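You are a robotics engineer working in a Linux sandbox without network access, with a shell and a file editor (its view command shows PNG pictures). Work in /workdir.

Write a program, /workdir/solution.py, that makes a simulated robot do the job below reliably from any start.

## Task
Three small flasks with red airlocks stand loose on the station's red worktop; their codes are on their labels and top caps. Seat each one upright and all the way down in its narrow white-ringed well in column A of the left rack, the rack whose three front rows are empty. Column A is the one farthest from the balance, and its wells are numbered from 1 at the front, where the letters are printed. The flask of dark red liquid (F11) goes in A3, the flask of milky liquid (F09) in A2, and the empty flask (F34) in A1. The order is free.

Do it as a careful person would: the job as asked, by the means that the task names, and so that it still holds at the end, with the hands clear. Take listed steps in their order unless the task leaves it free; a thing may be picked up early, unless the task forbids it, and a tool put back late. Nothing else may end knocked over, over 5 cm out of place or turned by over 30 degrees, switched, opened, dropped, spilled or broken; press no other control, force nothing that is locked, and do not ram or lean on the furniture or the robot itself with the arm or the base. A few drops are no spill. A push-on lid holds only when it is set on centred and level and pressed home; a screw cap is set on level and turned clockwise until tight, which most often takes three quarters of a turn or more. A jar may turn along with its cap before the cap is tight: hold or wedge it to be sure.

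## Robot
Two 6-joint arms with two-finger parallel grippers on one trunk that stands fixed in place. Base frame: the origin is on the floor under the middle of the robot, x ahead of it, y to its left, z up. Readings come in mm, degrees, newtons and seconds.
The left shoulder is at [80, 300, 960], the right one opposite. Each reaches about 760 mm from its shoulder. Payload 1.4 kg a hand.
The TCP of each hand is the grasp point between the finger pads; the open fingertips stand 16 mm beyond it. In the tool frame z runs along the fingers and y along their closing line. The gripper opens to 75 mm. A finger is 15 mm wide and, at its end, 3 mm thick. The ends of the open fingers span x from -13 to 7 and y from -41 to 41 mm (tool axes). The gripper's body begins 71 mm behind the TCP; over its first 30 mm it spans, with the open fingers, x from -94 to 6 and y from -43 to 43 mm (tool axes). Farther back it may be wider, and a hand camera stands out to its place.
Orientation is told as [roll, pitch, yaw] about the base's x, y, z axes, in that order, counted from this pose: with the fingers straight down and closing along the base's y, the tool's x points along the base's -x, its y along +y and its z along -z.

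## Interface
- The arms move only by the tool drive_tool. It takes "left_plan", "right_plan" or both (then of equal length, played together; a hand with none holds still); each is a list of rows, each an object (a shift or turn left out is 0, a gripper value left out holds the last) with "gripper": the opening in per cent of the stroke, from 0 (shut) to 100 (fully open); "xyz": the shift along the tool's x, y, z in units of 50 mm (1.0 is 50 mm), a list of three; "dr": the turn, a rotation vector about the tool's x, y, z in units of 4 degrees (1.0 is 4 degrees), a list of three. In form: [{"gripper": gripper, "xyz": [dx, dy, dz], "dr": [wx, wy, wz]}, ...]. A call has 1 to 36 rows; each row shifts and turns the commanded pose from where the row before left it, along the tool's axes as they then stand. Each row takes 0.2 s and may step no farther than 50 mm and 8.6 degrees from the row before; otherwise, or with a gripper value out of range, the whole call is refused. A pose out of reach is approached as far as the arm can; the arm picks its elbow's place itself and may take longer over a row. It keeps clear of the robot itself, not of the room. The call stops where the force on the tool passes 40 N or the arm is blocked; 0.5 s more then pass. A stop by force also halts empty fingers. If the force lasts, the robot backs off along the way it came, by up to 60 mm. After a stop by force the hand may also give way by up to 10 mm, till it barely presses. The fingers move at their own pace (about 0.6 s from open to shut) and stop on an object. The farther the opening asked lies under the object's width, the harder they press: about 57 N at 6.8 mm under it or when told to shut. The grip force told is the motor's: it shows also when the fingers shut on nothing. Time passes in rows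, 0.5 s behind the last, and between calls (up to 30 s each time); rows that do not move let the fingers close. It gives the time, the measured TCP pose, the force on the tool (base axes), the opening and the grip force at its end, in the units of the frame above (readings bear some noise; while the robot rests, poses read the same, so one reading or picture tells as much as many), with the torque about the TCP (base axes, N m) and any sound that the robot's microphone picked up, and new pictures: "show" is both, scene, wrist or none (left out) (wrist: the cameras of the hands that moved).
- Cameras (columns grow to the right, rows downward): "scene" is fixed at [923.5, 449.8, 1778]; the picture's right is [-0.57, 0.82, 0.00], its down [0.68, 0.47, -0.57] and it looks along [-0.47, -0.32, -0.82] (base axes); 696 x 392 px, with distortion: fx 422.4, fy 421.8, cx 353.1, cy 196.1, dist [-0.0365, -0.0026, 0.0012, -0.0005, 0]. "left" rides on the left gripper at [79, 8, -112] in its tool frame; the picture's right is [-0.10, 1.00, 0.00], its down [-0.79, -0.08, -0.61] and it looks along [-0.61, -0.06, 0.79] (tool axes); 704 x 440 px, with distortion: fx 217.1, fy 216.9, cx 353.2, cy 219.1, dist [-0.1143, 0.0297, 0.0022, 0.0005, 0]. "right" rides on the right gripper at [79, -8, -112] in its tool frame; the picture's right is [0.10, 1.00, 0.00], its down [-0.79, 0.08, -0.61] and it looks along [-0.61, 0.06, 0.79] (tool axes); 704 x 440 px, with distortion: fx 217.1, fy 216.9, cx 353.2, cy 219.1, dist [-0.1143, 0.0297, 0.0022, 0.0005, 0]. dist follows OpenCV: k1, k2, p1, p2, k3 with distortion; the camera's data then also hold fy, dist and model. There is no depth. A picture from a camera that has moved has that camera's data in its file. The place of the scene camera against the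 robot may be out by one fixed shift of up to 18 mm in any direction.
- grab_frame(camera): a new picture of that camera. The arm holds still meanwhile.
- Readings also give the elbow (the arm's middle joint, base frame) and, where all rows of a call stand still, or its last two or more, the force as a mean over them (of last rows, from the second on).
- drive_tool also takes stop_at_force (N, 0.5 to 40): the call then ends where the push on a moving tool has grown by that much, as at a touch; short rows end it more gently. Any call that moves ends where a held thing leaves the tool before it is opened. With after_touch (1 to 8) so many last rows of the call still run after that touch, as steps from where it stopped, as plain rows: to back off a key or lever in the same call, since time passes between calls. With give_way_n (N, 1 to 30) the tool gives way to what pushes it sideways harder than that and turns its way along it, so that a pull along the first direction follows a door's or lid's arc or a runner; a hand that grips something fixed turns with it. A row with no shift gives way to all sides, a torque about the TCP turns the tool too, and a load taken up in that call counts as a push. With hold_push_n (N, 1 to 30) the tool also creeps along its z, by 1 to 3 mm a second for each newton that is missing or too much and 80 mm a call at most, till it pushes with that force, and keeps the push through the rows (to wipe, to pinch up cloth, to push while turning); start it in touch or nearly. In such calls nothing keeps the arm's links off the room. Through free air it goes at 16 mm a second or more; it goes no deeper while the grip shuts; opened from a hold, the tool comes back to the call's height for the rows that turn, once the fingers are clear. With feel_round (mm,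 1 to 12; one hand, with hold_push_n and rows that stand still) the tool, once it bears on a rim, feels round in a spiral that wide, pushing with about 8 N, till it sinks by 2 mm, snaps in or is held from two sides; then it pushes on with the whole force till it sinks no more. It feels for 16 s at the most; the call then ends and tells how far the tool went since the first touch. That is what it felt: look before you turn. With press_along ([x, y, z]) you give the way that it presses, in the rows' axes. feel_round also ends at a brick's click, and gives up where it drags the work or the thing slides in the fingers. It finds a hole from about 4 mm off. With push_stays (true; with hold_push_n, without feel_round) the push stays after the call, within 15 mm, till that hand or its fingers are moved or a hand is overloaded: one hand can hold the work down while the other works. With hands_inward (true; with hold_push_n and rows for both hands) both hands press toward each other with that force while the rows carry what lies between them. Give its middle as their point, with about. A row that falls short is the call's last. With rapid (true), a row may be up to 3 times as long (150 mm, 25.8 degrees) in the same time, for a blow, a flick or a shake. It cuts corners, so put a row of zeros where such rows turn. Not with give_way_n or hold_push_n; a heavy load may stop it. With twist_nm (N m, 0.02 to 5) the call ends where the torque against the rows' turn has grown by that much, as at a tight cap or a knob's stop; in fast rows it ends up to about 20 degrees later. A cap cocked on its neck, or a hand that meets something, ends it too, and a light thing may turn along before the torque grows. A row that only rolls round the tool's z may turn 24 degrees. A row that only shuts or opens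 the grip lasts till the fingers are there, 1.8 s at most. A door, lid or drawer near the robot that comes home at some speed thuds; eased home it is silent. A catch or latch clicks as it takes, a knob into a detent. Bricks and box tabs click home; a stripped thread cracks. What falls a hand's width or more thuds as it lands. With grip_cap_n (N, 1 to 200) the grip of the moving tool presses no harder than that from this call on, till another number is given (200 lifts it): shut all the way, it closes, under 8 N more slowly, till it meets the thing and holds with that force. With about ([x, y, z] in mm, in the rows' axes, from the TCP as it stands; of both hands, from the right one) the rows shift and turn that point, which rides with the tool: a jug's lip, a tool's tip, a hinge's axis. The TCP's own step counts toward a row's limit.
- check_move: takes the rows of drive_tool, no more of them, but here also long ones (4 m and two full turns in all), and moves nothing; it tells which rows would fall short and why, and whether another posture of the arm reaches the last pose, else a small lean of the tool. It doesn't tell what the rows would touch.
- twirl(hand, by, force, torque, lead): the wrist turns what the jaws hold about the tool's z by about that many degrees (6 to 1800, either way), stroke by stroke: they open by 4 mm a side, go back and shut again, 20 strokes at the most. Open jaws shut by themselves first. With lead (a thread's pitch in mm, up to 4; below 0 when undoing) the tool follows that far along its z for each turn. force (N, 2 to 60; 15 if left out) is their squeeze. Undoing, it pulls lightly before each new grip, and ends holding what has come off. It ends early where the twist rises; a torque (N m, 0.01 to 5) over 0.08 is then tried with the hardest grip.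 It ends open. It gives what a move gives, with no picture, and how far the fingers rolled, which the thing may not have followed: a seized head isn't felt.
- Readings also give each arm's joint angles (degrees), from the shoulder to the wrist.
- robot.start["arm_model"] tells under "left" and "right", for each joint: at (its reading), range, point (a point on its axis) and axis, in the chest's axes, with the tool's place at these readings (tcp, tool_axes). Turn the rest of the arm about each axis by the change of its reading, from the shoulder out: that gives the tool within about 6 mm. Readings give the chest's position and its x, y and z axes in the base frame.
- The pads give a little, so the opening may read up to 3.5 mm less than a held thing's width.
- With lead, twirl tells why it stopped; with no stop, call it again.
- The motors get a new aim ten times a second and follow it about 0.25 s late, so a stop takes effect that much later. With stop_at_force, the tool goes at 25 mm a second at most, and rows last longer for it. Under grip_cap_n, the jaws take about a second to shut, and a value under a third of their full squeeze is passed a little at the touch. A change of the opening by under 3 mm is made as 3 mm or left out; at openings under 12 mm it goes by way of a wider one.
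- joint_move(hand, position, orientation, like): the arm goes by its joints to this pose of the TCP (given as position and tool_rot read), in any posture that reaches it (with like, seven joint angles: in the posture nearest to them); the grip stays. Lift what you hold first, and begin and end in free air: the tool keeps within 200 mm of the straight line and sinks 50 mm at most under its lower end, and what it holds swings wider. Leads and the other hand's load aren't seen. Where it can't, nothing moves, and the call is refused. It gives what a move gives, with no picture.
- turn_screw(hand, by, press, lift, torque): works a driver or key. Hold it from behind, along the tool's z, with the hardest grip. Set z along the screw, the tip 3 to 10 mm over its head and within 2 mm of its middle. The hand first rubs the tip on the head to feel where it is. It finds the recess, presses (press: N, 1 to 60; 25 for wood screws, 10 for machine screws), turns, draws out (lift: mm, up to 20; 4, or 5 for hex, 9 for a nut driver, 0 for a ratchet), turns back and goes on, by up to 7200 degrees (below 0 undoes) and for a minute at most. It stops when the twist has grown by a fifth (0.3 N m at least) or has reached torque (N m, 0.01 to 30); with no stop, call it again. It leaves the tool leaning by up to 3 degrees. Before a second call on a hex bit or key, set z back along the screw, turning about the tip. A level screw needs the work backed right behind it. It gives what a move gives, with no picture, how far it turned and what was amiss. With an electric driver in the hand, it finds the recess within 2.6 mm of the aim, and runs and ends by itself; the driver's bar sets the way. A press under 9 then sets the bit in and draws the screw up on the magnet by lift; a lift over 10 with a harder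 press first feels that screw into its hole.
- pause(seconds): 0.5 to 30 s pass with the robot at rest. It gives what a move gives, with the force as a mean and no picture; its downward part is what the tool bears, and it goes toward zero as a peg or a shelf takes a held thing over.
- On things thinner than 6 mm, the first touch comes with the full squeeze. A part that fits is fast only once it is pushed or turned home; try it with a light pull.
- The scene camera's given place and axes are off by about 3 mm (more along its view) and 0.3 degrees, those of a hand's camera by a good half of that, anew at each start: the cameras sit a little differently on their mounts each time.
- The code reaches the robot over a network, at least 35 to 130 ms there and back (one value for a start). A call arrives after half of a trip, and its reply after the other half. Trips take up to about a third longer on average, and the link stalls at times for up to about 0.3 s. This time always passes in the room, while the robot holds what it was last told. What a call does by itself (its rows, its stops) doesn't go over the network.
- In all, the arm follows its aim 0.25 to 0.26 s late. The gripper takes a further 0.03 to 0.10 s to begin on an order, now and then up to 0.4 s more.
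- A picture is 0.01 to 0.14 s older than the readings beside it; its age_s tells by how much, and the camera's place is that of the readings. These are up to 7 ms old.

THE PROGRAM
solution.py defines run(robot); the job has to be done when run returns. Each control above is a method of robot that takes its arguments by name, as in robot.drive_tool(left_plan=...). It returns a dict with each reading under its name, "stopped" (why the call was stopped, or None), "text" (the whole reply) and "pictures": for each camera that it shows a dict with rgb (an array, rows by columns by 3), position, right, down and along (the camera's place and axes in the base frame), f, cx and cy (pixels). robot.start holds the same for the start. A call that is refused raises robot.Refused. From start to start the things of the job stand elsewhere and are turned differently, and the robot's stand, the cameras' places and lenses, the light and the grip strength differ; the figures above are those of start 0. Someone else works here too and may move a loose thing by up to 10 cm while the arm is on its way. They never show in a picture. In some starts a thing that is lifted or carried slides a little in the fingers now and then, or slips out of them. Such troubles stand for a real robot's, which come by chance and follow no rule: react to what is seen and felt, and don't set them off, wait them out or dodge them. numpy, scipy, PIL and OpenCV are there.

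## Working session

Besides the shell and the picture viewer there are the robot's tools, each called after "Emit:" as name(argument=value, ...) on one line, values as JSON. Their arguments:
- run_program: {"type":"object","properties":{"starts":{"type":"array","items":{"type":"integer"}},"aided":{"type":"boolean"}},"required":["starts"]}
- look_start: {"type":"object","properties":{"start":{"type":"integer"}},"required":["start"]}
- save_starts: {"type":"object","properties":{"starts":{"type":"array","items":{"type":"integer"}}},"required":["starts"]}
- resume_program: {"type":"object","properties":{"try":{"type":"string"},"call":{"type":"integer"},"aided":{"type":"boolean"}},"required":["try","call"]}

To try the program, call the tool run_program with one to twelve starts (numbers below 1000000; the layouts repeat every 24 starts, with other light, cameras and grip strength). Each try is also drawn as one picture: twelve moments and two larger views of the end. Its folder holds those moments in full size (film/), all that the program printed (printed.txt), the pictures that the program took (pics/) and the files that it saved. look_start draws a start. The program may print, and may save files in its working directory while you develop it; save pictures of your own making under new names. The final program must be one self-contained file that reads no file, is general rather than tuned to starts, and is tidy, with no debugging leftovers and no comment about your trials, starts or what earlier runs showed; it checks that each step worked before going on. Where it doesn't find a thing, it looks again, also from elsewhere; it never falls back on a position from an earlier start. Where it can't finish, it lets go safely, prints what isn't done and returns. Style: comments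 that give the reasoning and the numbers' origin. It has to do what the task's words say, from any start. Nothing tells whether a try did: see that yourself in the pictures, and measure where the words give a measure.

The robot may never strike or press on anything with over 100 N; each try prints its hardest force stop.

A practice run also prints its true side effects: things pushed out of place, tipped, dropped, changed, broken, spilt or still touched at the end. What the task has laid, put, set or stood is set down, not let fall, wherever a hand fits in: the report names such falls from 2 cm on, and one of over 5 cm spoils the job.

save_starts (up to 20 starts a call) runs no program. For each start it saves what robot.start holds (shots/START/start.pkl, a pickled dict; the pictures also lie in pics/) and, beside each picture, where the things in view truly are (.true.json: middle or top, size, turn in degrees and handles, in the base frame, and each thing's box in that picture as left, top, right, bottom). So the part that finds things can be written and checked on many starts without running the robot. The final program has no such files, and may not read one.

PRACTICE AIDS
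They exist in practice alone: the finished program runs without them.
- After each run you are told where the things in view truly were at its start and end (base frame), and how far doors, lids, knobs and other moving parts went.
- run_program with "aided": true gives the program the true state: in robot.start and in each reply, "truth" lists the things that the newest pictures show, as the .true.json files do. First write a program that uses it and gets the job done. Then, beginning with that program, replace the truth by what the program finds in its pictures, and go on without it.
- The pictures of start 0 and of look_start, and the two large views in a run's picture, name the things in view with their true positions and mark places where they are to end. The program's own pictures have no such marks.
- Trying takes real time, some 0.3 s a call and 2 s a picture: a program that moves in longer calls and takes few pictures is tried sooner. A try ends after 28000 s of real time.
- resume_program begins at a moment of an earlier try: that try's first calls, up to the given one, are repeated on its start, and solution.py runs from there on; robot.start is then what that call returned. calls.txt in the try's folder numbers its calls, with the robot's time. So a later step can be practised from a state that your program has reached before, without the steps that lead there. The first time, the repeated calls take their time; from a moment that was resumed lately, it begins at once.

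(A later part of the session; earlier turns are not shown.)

Emit:
run_program(starts=[1049,1050,1055,1056,1057,1058,1060,1061,1062,1069,1070,1079])

```text
start 1049: the program ran to its end; ended at 184 s after 122 calls; force stops 0; side effects: none; picture: runs/048_start1049/film.png
truly, at the start (base frame, mm): small fermentation flask middle [588.0, 15.0, 939.0], turned -39.0 degrees; left rack well A3 top [659.0, 430.0, 893.0], turned -45.0 degrees; small fermentation flask middle [450.0, 55.0, 939.0], turned 162.0 degrees; left rack well A2 top [596.0, 367.0, 893.0], turned -45.0 degrees; small fermentation flask middle [380.0, 168.0, 939.0], turned 15.0 degrees; left rack well A1 top [533.0, 304.0, 893.0], turned -45.0 degrees; left coolant valve middle [416.0, 390.0, 890.0], turned to 0.0 degrees (shut 0.0, open 90.0); airlock middle [377.0, 179.0, 1041.0], turned 15.0 degrees; left rack cable middle [500.0, 433.0, 907.0]; vent cap middle [377.0, 179.0, 1076.0], turned 15.0 degrees; airlock middle [447.0, 44.0, 1044.0], turned 162.0 degrees; vent cap middle [447.0, 44.0, 1082.0], turned 162.0 degrees; airlock middle [595.0, 24.0, 1041.0], turned -39.0 degrees; vent cap middle [595.0, 24.0, 1077.0], turned -39.0 degrees
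truly, at the end (base frame, mm): small fermentation flask middle [666.0, 418.0, 972.0], turned 20.0 degrees; small fermentation flask middle [596.0, 379.0, 972.0], turned -164.0 degrees; left rack well A2 top [596.0, 367.0, 893.0], turned -45.0 degrees; small fermentation flask middle [542.0, 297.0, 972.0], turned 37.0 degrees; left rack well A1 top [533.0, 304.0, 893.0], turned -45.0 degrees; vent cap middle [535.0, 306.0, 1109.0], turned 37.0 degrees; airlock middle [535.0, 306.0, 1074.0], turned 37.0 degrees; vent cap middle [599.0, 368.0, 1115.0], turned -164.0 degrees; airlock middle [599.0, 368.0, 1077.0], turned -164.0 degrees; left coolant valve middle [416.0, 390.0, 890.0], turned to 0.0 degrees (shut 0.0, open 90.0); left rack cable middle [500.0, 433.0, 907.0]; vent cap middle [662.0, 428.0, 1110.0], turned 20.0 degrees; airlock middle [662.0, 428.0, 1074.0], turned 20.0 degrees
truly, parts that move: left coolant valve turns from 0 (shut) to 90 (open) degrees: 0 at the start, 0 to 0 on the way, 0 at the end; balance tare key slides from 0 (shut) to 2 (open) mm: -0 at the start, -0 to -0 on the way, -0 at the end; balance power key slides from 0 (shut) to 2 (open) mm: -0 at the start, -0 to -0 on the way, -0 at the end
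F11 in A3: seated
F09 in A2: seated
F34 in A1: seated

start 1050: the program ran to its end; ended at 185 s after 116 calls; force stops 0; side effects: none; picture: runs/048_start1050/film.png
truly, at the start (base frame, mm): small fermentation flask middle [564.0, -84.0, 939.0], turned 178.0 degrees; small fermentation flask middle [446.0, 110.0, 939.0], turned -176.0 degrees; left rack well A2 top [596.0, 367.0, 893.0], turned -45.0 degrees; small fermentation flask middle [416.0, 246.0, 939.0], turned -117.0 degrees; airlock middle [426.0, 241.0, 1041.0], turned -117.0 degrees; vent cap middle [426.0, 241.0, 1076.0], turned -117.0 degrees; airlock middle [564.0, -95.0, 1041.0], turned 178.0 degrees; vent cap middle [564.0, -95.0, 1077.0], turned 178.0 degrees; airlock middle [447.0, 99.0, 1044.0], turned -176.0 degrees; vent cap middle [447.0, 99.0, 1082.0], turned -176.0 degrees
truly, at the end (base frame, mm): small fermentation flask middle [654.0, 438.0, 972.0], turned -132.0 degrees; small fermentation flask middle [592.0, 375.0, 972.0], turned -143.0 degrees; left rack well A2 top [596.0, 367.0, 893.0], turned -45.0 degrees; small fermentation flask middle [524.0, 305.0, 972.0], turned -107.0 degrees; left rack well A1 top [533.0, 304.0, 893.0], turned -45.0 degrees; vent cap middle [535.0, 302.0, 1109.0], turned -107.0 degrees; airlock middle [535.0, 302.0, 1074.0], turned -107.0 degrees; vent cap middle [599.0, 366.0, 1115.0], turned -143.0 degrees; airlock middle [599.0, 366.0, 1077.0], turned -143.0 degrees; left coolant valve middle [416.0, 390.0, 890.0], turned to 0.0 degrees (shut 0.0, open 90.0); left rack cable middle [500.0, 433.0, 907.0]; vent cap middle [662.0, 430.0, 1110.0], turned -132.0 degrees; airlock middle [662.0, 430.0, 1074.0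], turned -132.0 degrees
truly, parts that move: left coolant valve turns from 0 (shut) to 90 (open) degrees: 0 at the start, 0 to 0 on the way, 0 at the end; balance tare key slides from 0 (shut) to 2 (open) mm: -0 at the start, -0 to -0 on the way, -0 at the end; balance power key slides from 0 (shut) to 2 (open) mm: -0 at the start, -0 to -0 on the way, -0 at the end
F11 in A3: seated
F09 in A2: seated
F34 in A1: seated

start 1055: the program ran to its end; ended at 279 s after 165 calls; force stops 0; side effects: none; picture: runs/048_start1055/film.png
truly, at the start (base frame, mm): small fermentation flask middle [493.0, -96.0, 939.0], turned -173.0 degrees; small fermentation flask middle [396.0, 157.0, 939.0], turned 23.0 degrees; small fermentation flask middle [461.0, 296.0, 939.0], turned 152.0 degrees; left rack well A1 top [692.0, 238.0, 893.0], turned -90.0 degrees; airlock middle [456.0, 286.0, 1041.0], turned 152.0 degrees; vent cap middle [456.0, 286.0, 1076.0], turned 152.0 degrees; airlock middle [494.0, -107.0, 1041.0], turned -173.0 degrees; airlock middle [392.0, 167.0, 1044.0], turned 23.0 degrees; vent cap middle [494.0, -107.0, 1077.0], turned -173.0 degrees; left coolant valve middle [670.0, 382.0, 890.0], turned to 0.0 degrees (shut 0.0, open 90.0); vent cap middle [392.0, 167.0, 1082.0], turned 23.0 degrees; balance test key middle [683.0, -491.0, 928.0], slid to -0.0 (shut 0.0, open 2.0); balance log key middle [680.0, -520.0, 916.0], slid to -0.0 (shut 0.0, open 2.0); left rack cable middle [760.0, 352.0, 907.0]; balance middle [795.0, -410.0, 920.0], turned -90.0 degrees
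truly, at the end (base frame, mm): small fermentation flask middle [865.0, 246.0, 972.0], turned -136.0 degrees; small fermentation flask middle [789.0, 229.0, 972.0], turned 39.0 degrees; small fermentation flask middle [698.0, 249.0, 972.0], turned 159.0 degrees; vent cap middle [694.0, 239.0, 1109.0], turned 159.0 degrees; airlock middle [694.0, 239.0, 1074.0], turned 159.0 degrees
truly, parts that move: left coolant valve turns from 0 (shut) to 90 (open) degrees: 0 at the start, 0 to 0 on the way, 0 at the end; balance test key slides from 0 (shut) to 2 (open) mm: -0 at the start, -0 to -0 on the way, -0 at the end; balance log key slides from 0 (shut) to 2 (open) mm: -0 at the start, -0 to -0 on the way, -0 at the end
F11 in A3: seated
F09 in A2: seated
F34 in A1: seated

start 1056: the program ran to its end; ended at 193 s after 126 calls; force stops 0; side effects: none; picture: runs/048_start1056/film.png
truly, at the start (base frame, mm): small fermentation flask middle [516.0, -97.0, 939.0], turned -30.0 degrees; small fermentation flask middle [407.0, 46.0, 939.0], turned -70.0 degrees; left rack well A2 top [596.0, 367.0, 893.0], turned -45.0 degrees; small fermentation flask middle [383.0, 189.0, 939.0], turned 16.0 degrees; left coolant valve middle [416.0, 390.0, 890.0], turned to 0.0 degrees (shut 0.0, open 90.0); airlock middle [380.0, 200.0, 1041.0], turned 16.0 degrees; vent cap middle [380.0, 200.0, 1076.0], turned 16.0 degrees; left rack cable middle [500.0, 433.0, 907.0]; airlock middle [522.0, -88.0, 1041.0], turned -30.0 degrees; vent cap middle [522.0, -88.0, 1077.0], turned -30.0 degrees; airlock middle [417.0, 49.0, 1044.0], turned -70.0 degrees; vent cap middle [417.0, 49.0, 1082.0], turned -70.0 degrees
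truly, at the end (base frame, mm): small fermentation flask middle [662.0, 419.0, 972.0], turned 3.0 degrees; small fermentation flask middle [593.0, 358.0, 972.0], turned -27.0 degrees; left rack well A2 top [596.0, 367.0, 893.0], turned -45.0 degrees; small fermentation flask middle [540.0, 294.0, 972.0], turned 34.0 degrees; left rack well A1 top [533.0, 304.0, 893.0], turned -45.0 degrees; vent cap middle [534.0, 303.0, 1109.0], turned 34.0 degrees; airlock middle [534.0, 303.0, 1074.0], turned 34.0 degrees; vent cap middle [599.0, 368.0, 1115.0], turned -27.0 degrees; airlock middle [599.0, 368.0, 1077.0], turned -27.0 degrees; left coolant valve middle [416.0, 390.0, 890.0], turned to 0.0 degrees (shut 0.0, open 90.0); left rack cable middle [500.0, 433.0, 907.0]; vent cap middle [662.0, 430.0, 1110.0], turned 3.0 degrees; airlock middle [662.0, 430.0, 1074.0], turned 3.0 degrees
truly, parts that move: left coolant valve turns from 0 (shut) to 90 (open) degrees: 0 at the start, 0 to 0 on the way, 0 at the end; balance tare key slides from 0 (shut) to 2 (open) mm: -0 at the start, -0 to -0 on the way, -0 at the end; balance power key slides from 0 (shut) to 2 (open) mm: -0 at the start, -0 to -0 on the way, -0 at the end
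F11 in A3: seated
F09 in A2: seated
F34 in A1: seated

start 1057: the program ran to its end; ended at 192 s after 128 calls; force stops 0; side effects: none; picture: runs/048_start1057/film.png
truly, at the start (base frame, mm): small fermentation flask middle [582.0, -63.0, 939.0], turned -2.0 degrees; small fermentation flask middle [423.0, 100.0, 939.0], turned 46.0 degrees; left rack well A2 top [596.0, 367.0, 893.0], turned -45.0 degrees; small fermentation flask middle [345.0, 178.0, 939.0], turned 113.0 degrees; left rack well A1 top [533.0, 304.0, 893.0], turned -45.0 degrees; airlock middle [334.0, 173.0, 1041.0], turned 113.0 degrees; vent cap middle [334.0, 173.0, 1076.0], turned 113.0 degrees; left rack cable middle [500.0, 433.0, 907.0]; airlock middle [415.0, 108.0, 1044.0], turned 46.0 degrees; vent cap middle [415.0, 108.0, 1082.0], turned 46.0 degrees; airlock middle [582.0, -52.0, 1041.0], turned -2.0 degrees; vent cap middle [582.0, -52.0, 1077.0], turned -2.0 degrees
truly, at the end (base frame, mm): small fermentation flask middle [667.0, 421.0, 972.0], turned 34.0 degrees; small fermentation flask middle [603.0, 360.0, 972.0], turned 32.0 degrees; left rack well A2 top [596.0, 367.0, 893.0], turned -45.0 degrees; small fermentation flask middle [540.0, 315.0, 972.0], turned 149.0 degrees; left rack well A1 top [533.0, 304.0, 893.0], turned -45.0 degrees; vent cap middle [534.0, 305.0, 1109.0], turned 149.0 degrees; airlock middle [534.0, 305.0, 1074.0], turned 149.0 degrees; vent cap middle [597.0, 369.0, 1115.0], turned 32.0 degrees; airlock middle [597.0, 369.0, 1077.0], turned 32.0 degrees; left coolant valve middle [416.0, 390.0, 890.0], turned to 0.0 degrees (shut 0.0, open 90.0); left rack cable middle [500.0, 433.0, 907.0]; vent cap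 middle [661.0, 430.0, 1110.0], turned 34.0 degrees; airlock middle [661.0, 430.0, 1074.0], turned 34.0 degrees
truly, parts that move: left coolant valve turns from 0 (shut) to 90 (open) degrees: 0 at the start, 0 to 0 on the way, 0 at the end; balance tare key slides from 0 (shut) to 2 (open) mm: -0 at the start, -0 to -0 on the way, -0 at the end; balance power key slides from 0 (shut) to 2 (open) mm: -0 at the start, -0 to -0 on the way, -0 at the end
F11 in A3: seated
F09 in A2: seated
F34 in A1: seated

start 1058: the program ran to its end; ended at 188 s after 121 calls; force stops 0; side effects: none; picture: runs/048_start1058/film.png
truly, at the start (base frame, mm): small fermentation flask middle [543.0, -49.0, 939.0], turned -64.0 degrees; left rack well A3 top [659.0, 430.0, 893.0], turned -45.0 degrees; small fermentation flask middle [424.0, 9.0, 939.0], turned -109.0 degrees; left rack well A2 top [596.0, 367.0, 893.0], turned -45.0 degrees; small fermentation flask middle [291.0, 165.0, 939.0], turned -165.0 degrees; left coolant valve middle [416.0, 390.0, 890.0], turned to 0.0 degrees (shut 0.0, open 90.0); airlock middle [294.0, 154.0, 1041.0], turned -165.0 degrees; left rack cable middle [500.0, 433.0, 907.0]; vent cap middle [294.0, 154.0, 1076.0], turned -165.0 degrees; airlock middle [553.0, -44.0, 1041.0], turned -64.0 degrees; airlock middle [435.0, 5.0, 1044.0], turned -109.0 degrees; vent cap middle [553.0, -44.0, 1077.0], turned -64.0 degrees; vent cap middle [435.0, 5.0, 1082.0], turned -109.0 degrees
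truly, at the end (base frame, mm): small fermentation flask middle [666.0, 421.0, 972.0], turned 22.0 degrees; small fermentation flask middle [587.0, 365.0, 972.0], turned -73.0 degrees; left rack well A2 top [596.0, 367.0, 893.0], turned -45.0 degrees; small fermentation flask middle [523.0, 309.0, 972.0], turned -108.0 degrees; left rack well A1 top [533.0, 304.0, 893.0], turned -45.0 degrees; vent cap middle [534.0, 306.0, 1109.0], turned -108.0 degrees; airlock middle [534.0, 306.0, 1074.0], turned -108.0 degrees; vent cap middle [598.0, 369.0, 1115.0], turned -73.0 degrees; airlock middle [598.0, 369.0, 1077.0], turned -73.0 degrees; left coolant valve middle [416.0, 390.0, 890.0], turned to 0.0 degrees (shut 0.0, open 90.0); left rack cable middle [500.0, 433.0, 907.0]; vent cap middle [662.0, 431.0, 1110.0], turned 22.0 degrees; airlock middle [662.0, 431.0, 1074.0], turned 22.0 degrees
truly, parts that move: left coolant valve turns from 0 (shut) to 90 (open) degrees: 0 at the start, 0 to 0 on the way, 0 at the end; balance tare key slides from 0 (shut) to 2 (open) mm: -0 at the start, -0 to -0 on the way, -0 at the end; balance power key slides from 0 (shut) to 2 (open) mm: -0 at the start, -0 to -0 on the way, -0 at the end
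F11 in A3: seated
F09 in A2: seated
F34 in A1: seated

start 1060: the program ran to its end; ended at 262 s after 170 calls; force stops 0; side effects: none; picture: runs/048_start1060/film.png
truly, at the start (base frame, mm): small fermentation flask middle [577.0, -110.0, 939.0], turned 77.0 degrees; small fermentation flask middle [517.0, -7.0, 939.0], turned 159.0 degrees; left rack well A2 top [596.0, 367.0, 893.0], turned -45.0 degrees; small fermentation flask middle [295.0, 162.0, 939.0], turned 16.0 degrees; left rack well A1 top [533.0, 304.0, 893.0], turned -45.0 degrees; left coolant valve middle [416.0, 390.0, 890.0], turned to 0.0 degrees (shut 0.0, open 90.0); airlock middle [292.0, 173.0, 1041.0], turned 16.0 degrees; vent cap middle [292.0, 173.0, 1076.0], turned 16.0 degrees; left rack cable middle [500.0, 433.0, 907.0]; airlock middle [566.0, -107.0, 1041.0], turned 77.0 degrees; vent cap middle [566.0, -107.0, 1077.0], turned 77.0 degrees; airlock middle [513.0, -18.0, 1044.0], turned 159.0 degrees; vent cap middle [513.0, -18.0, 1082.0], turned 159.0 degrees
truly, at the end (base frame, mm): small fermentation flask middle [670.0, 438.0, 972.0], turned 124.0 degrees; small fermentation flask middle [595.0, 378.0, 972.0], turned -159.0 degrees; left rack well A2 top [596.0, 367.0, 893.0], turned -45.0 degrees; small fermentation flask middle [543.0, 299.0, 972.0], turned 70.0 degrees; left rack well A1 top [533.0, 304.0, 893.0], turned -45.0 degrees; vent cap middle [532.0, 303.0, 1109.0], turned 70.0 degrees; airlock middle [532.0, 303.0, 1074.0], turned 70.0 degrees; vent cap middle [599.0, 368.0, 1115.0], turned -159.0 degrees; airlock middle [599.0, 368.0, 1077.0], turned -159.0 degrees; left coolant valve middle [416.0, 390.0, 890.0],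 turned to 0.0 degrees (shut 0.0, open 90.0); left rack cable middle [500.0, 433.0, 907.0]; vent cap middle [661.0, 432.0, 1110.0], turned 124.0 degrees; airlock middle [661.0, 432.0, 1074.0], turned 124.0 degrees
truly, parts that move: left coolant valve turns from 0 (shut) to 90 (open) degrees: 0 at the start, 0 to 0 on the way, 0 at the end; balance tare key slides from 0 (shut) to 2 (open) mm: -0 at the start, -0 to -0 on the way, -0 at the end; balance power key slides from 0 (shut) to 2 (open) mm: -0 at the start, -0 to -0 on the way, -0 at the end
F11 in A3: seated
F09 in A2: seated
F34 in A1: seated

start 1061: the program ran to its end; ended at 198 s after 123 calls; force stops 0; side effects: none; picture: runs/048_start1061/film.png
truly, at the start (base frame, mm): small fermentation flask middle [537.0, -116.0, 939.0], turned 111.0 degrees; left rack well A3 top [659.0, 430.0, 893.0], turned -45.0 degrees; small fermentation flask middle [543.0, 127.0, 939.0], turned -75.0 degrees; left rack well A2 top [596.0, 367.0, 893.0], turned -45.0 degrees; small fermentation flask middle [306.0, 130.0, 939.0], turned -2.0 degrees; left rack well A1 top [533.0, 304.0, 893.0], turned -45.0 degrees; airlock middle [306.0, 141.0, 1041.0], turned -2.0 degrees; left rack cable middle [500.0, 433.0, 907.0]; vent cap middle [306.0, 141.0, 1076.0], turned -2.0 degrees; airlock middle [526.0, -120.0, 1041.0], turned 111.0 degrees; vent cap middle [526.0, -120.0, 1077.0], turned 111.0 degrees; airlock middle [554.0, 130.0, 1044.0], turned -75.0 degrees; vent cap middle [554.0, 130.0, 1082.0], turned -75.0 degrees
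truly, at the end (base frame, mm): small fermentation flask middle [665.0, 441.0, 972.0], turned 166.0 degrees; left rack well A3 top [659.0, 430.0, 893.0], turned -45.0 degrees; small fermentation flask middle [590.0, 360.0, 972.0], turned -49.0 degrees; left rack well A2 top [596.0, 367.0, 893.0], turned -45.0 degrees; small fermentation flask middle [543.0, 297.0, 972.0], turned 51.0 degrees; left rack well A1 top [533.0, 304.0, 893.0], turned -45.0 degrees; vent cap middle [534.0, 304.0, 1109.0], turned 51.0 degrees; airlock middle [534.0, 304.0, 1074.0], turned 51.0 degrees; vent cap middle [599.0, 368.0, 1115.0], turned -49.0 degrees; airlock middle [599.0, 368.0, 1077.0], turned -49.0 degrees; left coolant valve middle [416.0, 390.0, 890.0], turned to 0.0 degrees (shut 0.0, open 90.0); left rack cable middle [500.0, 433.0, 907.0]; vent cap middle [662.0, 430.0, 1110.0], turned 166.0 degrees; airlock middle [662.0, 430.0, 1074.0], turned 166.0 degrees
truly, parts that move: left coolant valve turns from 0 (shut) to 90 (open) degrees: 0 at the start, 0 to 0 on the way, 0 at the end; balance power key slides from 0 (shut) to 2 (open) mm: -0 at the start, -0 to -0 on the way, -0 at the end; balance tare key slides from 0 (shut) to 2 (open) mm: -0 at the start, -0 to -0 on the way, -0 at the end
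F11 in A3: seated
F09 in A2: seated
F34 in A1: seated

start 1062: the program ran to its end; ended at 192 s after 125 calls; force stops 0; side effects: none; picture: runs/048_start1062/film.png
truly, at the start (base frame, mm): small fermentation flask middle [485.0, -76.0, 939.0], turned -17.0 degrees; small fermentation flask middle [463.0, 129.0, 939.0], turned -72.0 degrees; small fermentation flask middle [379.0, 256.0, 939.0], turned -143.0 degrees; left coolant valve middle [416.0, 390.0, 890.0], turned to 0.0 degrees (shut 0.0, open 90.0); left rack cable middle [500.0, 433.0, 907.0]; airlock middle [385.0, 247.0, 1041.0], turned -143.0 degrees; vent cap middle [385.0, 247.0, 1076.0], turned -143.0 degrees; airlock middle [488.0, -65.0, 1041.0], turned -17.0 degrees; vent cap middle [488.0, -65.0, 1077.0], turned -17.0 degrees; airlock middle [474.0, 133.0, 1044.0], turned -72.0 degrees; vent cap middle [474.0, 133.0, 1082.0], turned -72.0 degrees
truly, at the end (base frame, mm): small fermentation flask middle [668.0, 422.0, 972.0], turned 36.0 degrees; small fermentation flask middle [590.0, 361.0, 972.0], turned -47.0 degrees; left rack well A2 top [596.0, 367.0, 893.0], turned -45.0 degrees; small fermentation flask middle [526.0, 314.0, 972.0], turned -133.0 degrees; left rack well A1 top [533.0, 304.0, 893.0], turned -45.0 degrees; vent cap middle [534.0, 306.0, 1109.0], turned -133.0 degrees; airlock middle [534.0, 306.0, 1074.0], turned -133.0 degrees; vent cap middle [598.0, 369.0, 1115.0], turned -47.0 degrees; airlock middle [598.0, 369.0, 1077.0], turned -47.0 degrees; left coolant valve middle [416.0, 390.0, 890.0], turned to 0.0 degrees (shut 0.0, open 90.0); left rack cable middle [500.0, 433.0, 907.0]; vent cap middle [661.0, 431.0, 1110.0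], turned 36.0 degrees; airlock middle [661.0, 431.0, 1074.0], turned 36.0 degrees
truly, parts that move: left coolant valve turns from 0 (shut) to 90 (open) degrees: 0 at the start, 0 to 0 on the way, 0 at the end; balance tare key slides from 0 (shut) to 2 (open) mm: -0 at the start, -0 to -0 on the way, -0 at the end
F11 in A3: seated
F09 in A2: seated
F34 in A1: seated

start 1069: the program ran to its end; ended at 264 s after 167 calls; force stops 0; side effects: none; picture: runs/048_start1069/film.png
truly, at the start (base frame, mm): small fermentation flask middle [731.0, -98.0, 939.0], turned 52.0 degrees; small fermentation flask middle [453.0, -34.0, 939.0], turned -68.0 degrees; small fermentation flask middle [461.0, 139.0, 939.0], turned -121.0 degrees; left rack cable middle [500.0, 433.0, 907.0]; airlock middle [471.0, 133.0, 1041.0], turned -121.0 degrees; vent cap middle [471.0, 133.0, 1076.0], turned -121.0 degrees; airlock middle [464.0, -30.0, 1044.0], turned -68.0 degrees; vent cap middle [464.0, -30.0, 1082.0], turned -68.0 degrees; airlock middle [722.0, -91.0, 1041.0], turned 52.0 degrees; vent cap middle [722.0, -91.0, 1077.0], turned 52.0 degrees
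truly, at the end (base frame, mm): small fermentation flask middle [672.0, 434.0, 972.0], turned 106.0 degrees; small fermentation flask middle [595.0, 357.0, 972.0], turned -20.0 degrees; left rack well A2 top [596.0, 367.0, 893.0], turned -45.0 degrees; small fermentation flask middle [525.0, 305.0, 972.0], turned -99.0 degrees; left rack well A1 top [533.0, 304.0, 893.0], turned -45.0 degrees; vent cap middle [536.0, 303.0, 1109.0], turned -99.0 degrees; airlock middle [536.0, 303.0, 1074.0], turned -99.0 degrees; vent cap middle [599.0, 367.0, 1115.0], turned -20.0 degrees; airlock middle [599.0, 367.0, 1077.0], turned -20.0 degrees; left coolant valve middle [416.0, 390.0, 890.0], turned to 0.0 degrees (shut 0.0, open 90.0); left rack cable middle [500.0, 433.0, 907.0]; vent cap middle [662.0, 431.0, 1110.0], turned 106.0 degrees; airlock middle [662.0, 431.0, 1074.0], turned 106.0 degrees
truly, parts that move: left coolant valve turns from 0 (shut) to 90 (open) degrees: 0 at the start, 0 to 0 on the way, 0 at the end; balance tare key slides from 0 (shut) to 2 (open) mm: -0 at the start, -0 to -0 on the way, -0 at the end; balance power key slides from 0 (shut) to 2 (open) mm: -0 at the start, -0 to -0 on the way, -0 at the end; balance test key slides from 0 (shut) to 2 (open) mm: -0 at the start, -0 to -0 on the way, -0 at the end; balance log key slides from 0 (shut) to 2 (open) mm: -0 at the start, -0 to -0 on the way, -0 at the end
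F11 in A3: seated
F09 in A2: seated
F34 in A1: seated

start 1070: the program ran to its end; ended at 238 s after 159 calls; force stops 0; side effects: none; picture: runs/048_start1070/film.png
truly, at the start (base frame, mm): small fermentation flask middle [523.0, -47.0, 939.0], turned -86.0 degrees; left rack well A3 top [694.0, 465.0, 893.0], turned -45.0 degrees; small fermentation flask middle [562.0, 87.0, 939.0], turned -163.0 degrees; left rack well A2 top [631.0, 402.0, 893.0], turned -45.0 degrees; small fermentation flask middle [444.0, 197.0, 939.0], turned -105.0 degrees; left rack well A1 top [569.0, 339.0, 893.0], turned -45.0 degrees; left coolant valve middle [451.0, 425.0, 890.0], turned to 0.0 degrees (shut 0.0, open 90.0); airlock middle [455.0, 194.0, 1041.0], turned -105.0 degrees; vent cap middle [455.0, 194.0, 1076.0], turned -105.0 degrees; left rack cable middle [536.0, 468.0, 907.0]; airlock middle [534.0, -46.0, 1041.0], turned -86.0 degrees; vent cap middle [534.0, -46.0, 1077.0], turned -86.0 degrees; airlock middle [566.0, 76.0, 1044.0], turned -163.0 degrees; vent cap middle [566.0, 76.0, 1082.0], turned -163.0 degrees
truly, at the end (base frame, mm): small fermentation flask middle [690.0, 458.0, 972.0], turned -35.0 degrees; small fermentation flask middle [627.0, 412.0, 972.0], turned -140.0 degrees; left rack well A2 top [631.0, 402.0, 893.0], turned -45.0 degrees; small fermentation flask middle [558.0, 340.0, 972.0], turned -86.0 degrees; left rack well A1 top [569.0, 339.0, 893.0], turned -45.0 degrees; vent cap middle [569.0, 341.0, 1109.0], turned -86.0 degrees; airlock middle [569.0, 341.0, 1074.0], turned -86.0 degrees; vent cap middle [634.0, 404.0, 1115.0], turned -140.0 degrees; airlock middle [634.0, 404.0, 1077.0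], turned -140.0 degrees; left coolant valve middle [451.0, 425.0, 890.0], turned to 0.0 degrees (shut 0.0, open 90.0); left rack cable middle [536.0, 468.0, 907.0]; vent cap middle [697.0, 467.0, 1110.0], turned -35.0 degrees; airlock middle [697.0, 467.0, 1074.0], turned -35.0 degrees
truly, parts that move: left coolant valve turns from 0 (shut) to 90 (open) degrees: 0 at the start, 0 to 0 on the way, 0 at the end; balance tare key slides from 0 (shut) to 2 (open) mm: -0 at the start, -0 to -0 on the way, -0 at the end; balance power key slides from 0 (shut) to 2 (open) mm: -0 at the start, -0 to -0 on the way, -0 at the end
the loose flasks cannot be told apart
F11 in A3: seated
F09 in A2: seated
F34 in A1: seated

start 1079: the program ran to its end; ended at 273 s after 169 calls; force stops 0; side effects: none; picture: runs/048_start1079/film.png
truly, at the start (base frame, mm): small fermentation flask middle [493.0, -96.0, 939.0], turned -173.0 degrees; small fermentation flask middle [396.0, 157.0, 939.0], turned 23.0 degrees; small fermentation flask middle [461.0, 296.0, 939.0], turned 152.0 degrees; left rack well A1 top [692.0, 238.0, 893.0], turned -90.0 degrees; airlock middle [456.0, 286.0, 1041.0], turned 152.0 degrees; vent cap middle [456.0, 286.0, 1076.0], turned 152.0 degrees; airlock middle [494.0, -107.0, 1041.0], turned -173.0 degrees; airlock middle [392.0, 167.0, 1044.0], turned 23.0 degrees; left coolant valve middle [670.0, 382.0, 890.0], turned to 0.0 degrees (shut 0.0, open 90.0); vent cap middle [494.0, -107.0, 1077.0], turned -173.0 degrees; vent cap middle [392.0, 167.0, 1082.0], turned 23.0 degrees; balance test key middle [683.0, -491.0, 928.0], slid to -0.0 (shut 0.0, open 2.0); balance log key middle [680.0, -520.0, 916.0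], slid to -0.0 (shut 0.0, open 2.0); left rack cable middle [760.0, 352.0, 907.0]; balance middle [795.0, -410.0, 920.0], turned -90.0 degrees
truly, at the end (base frame, mm): small fermentation flask middle [864.0, 246.0, 972.0], turned -136.0 degrees; small fermentation flask middle [791.0, 233.0, 972.0], turned 55.0 degrees; small fermentation flask middle [697.0, 247.0, 972.0], turned 152.0 degrees; left rack well A1 top [692.0, 238.0, 893.0], turned -90.0 degrees; vent cap middle [691.0, 237.0, 1109.0], turned 152.0 degrees; airlock middle [691.0, 237.0, 1074.0], turned 152.0 degrees
truly, parts that move: left coolant valve turns from 0 (shut) to 90 (open) degrees: 0 at the start, 0 to 0 on the way, 0 at the end; balance test key slides from 0 (shut) to 2 (open) mm: -0 at the start, -0 to -0 on the way, -0 at the end; balance log key slides from 0 (shut) to 2 (open) mm: -0 at the start, -0 to -0 on the way, -0 at the end
F11 in A3: seated
F09 in A2: seated
F34 in A1: seated
```

```bash
cd /workdir && wc -l solution.py && python -m py_compile solution.py && echo compiled && grep -nE "open\(|pickle|imread|imwrite|truth|np\.load|np\.save|dbg|hook|import " solution.py; echo ---; grep -niE "trial|earlier run|start [0-9]|layout|practice|aided|debug|TODO" solution.py; echo ---; grep -n "print(" solution.py; echo ---; ls -lt runs 2>/dev/null | head -20; ls -l solution.py
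```

```text
1373 solution.py
compiled
13:import contextlib
14:import itertools
15:from collections import namedtuple
17:import cv2
18:import numpy as np
19:from scipy.optimize import least_squares
20:from scipy.sparse.csgraph import dijkstra
21:from scipy.spatial.transform import Rotation
---
---
1310:            print(f"{code} is not found, or it or its well is out of reach")
1349:                    print(trouble)
1369:        print(trouble)
1373:        print(f"{code} in A{row + 1}:", "seated" if code in job.done else "NOT DONE")
---
total 524
drwxr-xr-x 4 agent agent 4096 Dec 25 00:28 048_start1079
drwxr-xr-x 4 agent agent 4096 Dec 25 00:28 048_start1055
drwxr-xr-x 4 agent agent 4096 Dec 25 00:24 048_start1069
drwxr-xr-x 4 agent agent 4096 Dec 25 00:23 048_start1060
drwxr-xr-x 4 agent agent 4096 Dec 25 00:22 048_start1070
drwxr-xr-x 4 agent agent 4096 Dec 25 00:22 048_start1061
drwxr-xr-x 4 agent agent 4096 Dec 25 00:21 048_start1062
drwxr-xr-x 4 agent agent 4096 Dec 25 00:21 048_start1056
drwxr-xr-x 4 agent agent 4096 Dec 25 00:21 048_start1058
drwxr-xr-x 4 agent agent 4096 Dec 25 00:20 048_start1057
drwxr-xr-x 4 agent agent 4096 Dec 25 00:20 048_start1049
drwxr-xr-x 4 agent agent 4096 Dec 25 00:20 048_start1050
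drwxr-xr-x 4 agent agent 4096 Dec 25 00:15 047_start11
drwxr-xr-x 4 agent agent 4096 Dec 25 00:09 046_start0
drwxr-xr-x 4 agent agent 4096 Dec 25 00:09 046_start6
drwxr-xr-x 4 agent agent 4096 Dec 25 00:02 045_start1045
drwxr-xr-x 4 agent agent 4096 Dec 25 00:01 045_start1046
drwxr-xr-x 4 agent agent 4096 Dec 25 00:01 045_start1034
drwxr-xr-x 4 agent agent 4096 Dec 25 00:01 045_start1043
-rw-r--r-- 1 agent agent 67304 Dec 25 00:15 solution.py
```

```bash
cd /workdir && sed -n 1,60p solution.py; echo ...; sed -n '/^def run/,$p' solution.py
```

```text
"""Seat three loose flasks in column A of the left rack.

The arms' readings are off by degrees, and a well leaves only 3 mm around a flask.  So everything
is measured against the rack: the rings of its wells tell where a hand camera truly is, and these
sightings calibrate the arm.  A flask is gripped from the side by the red collar of its airlock,
carried upright, and lowered into its well by feel.  Where a well lies beyond the arm's reach, the
flask is leaned into it and then pushed upright.

Lengths are in mm and angles in degrees.  Places are given in the rack's frame: the origin is on
the floor under well A1, x runs along column A toward the back, y to the left, z up.  A pose is a
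4 x 4 matrix.  A stance is an unrolled hand pose: (x, y, z, heading, pitch below the horizontal).
"""
import contextlib
import itertools
from collections import namedtuple

import cv2
import numpy as np
from scipy.optimize import least_squares
from scipy.sparse.csgraph import dijkstra
from scipy.spatial.transform import Rotation

# The job: the row of column A, counted from 0, that each flask belongs in.
ROWS = {"F11": 2, "F09": 1, "F34": 0}

# The station, as measured in pictures and by touch.
TABLE_Z = 860.0
WELL_FLOOR_Z = 893.0
PLATE_Z = 949.5                 # the rack's top; a foot that misses its well comes to rest here
ROW_PITCH, COLUMN_PITCH = 89.0, 89.35
WORKTOP = np.array([[-400.0, -520.0], [-85.0, 200.0]])      # where loose flasks are looked for

# A flask's parts as (radius, bottom, top), with heights over its foot.  The vent caps of the
# three flasks sit up to 6 mm apart in height; CAP is their mean.
BODY = (29.0, 0.0, 118.0)
PORT = (52.0, 75.0, 105.0)      # a side port sticks out this far, in any direction
COLLAR = (22.2, 140.4, 164.4)
CAP = (16.1, 208.0, 229.5)
GRIP_HEIGHT = 152.5             # the middle of the collar

X, Y, Z = np.eye(3)
RANDOM = np.random.default_rng(0)


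class Trouble(Exception):
    """A step did not work out."""


# ---------------------------------------------------------------------------------------- poses

def rigid(place=(0, 0, 0), axes=np.eye(3)):
    """Pose from a place and a rotation matrix.  Like all pose helpers, it takes arrays of them."""
    place = np.asarray(place, float)
    pose = np.zeros(np.broadcast_shapes(place.shape[:-1], axes.shape[:-2]) + (4, 4))
    pose[..., :3, :3], pose[..., :3, 3], pose[..., 3, 3] = axes, place, 1
    return pose


def twist(change):
    """Pose from six numbers: a shift and a rotation vector."""
...
def run(robot):
    job = Job(robot)
    try:
        job.work()
    except Trouble as trouble:
        print(trouble)
    if job.held:
        job.let_go()
    for code, row in ROWS.items():
        print(f"{code} in A{row + 1}:", "seated" if code in job.done else "NOT DONE")
```

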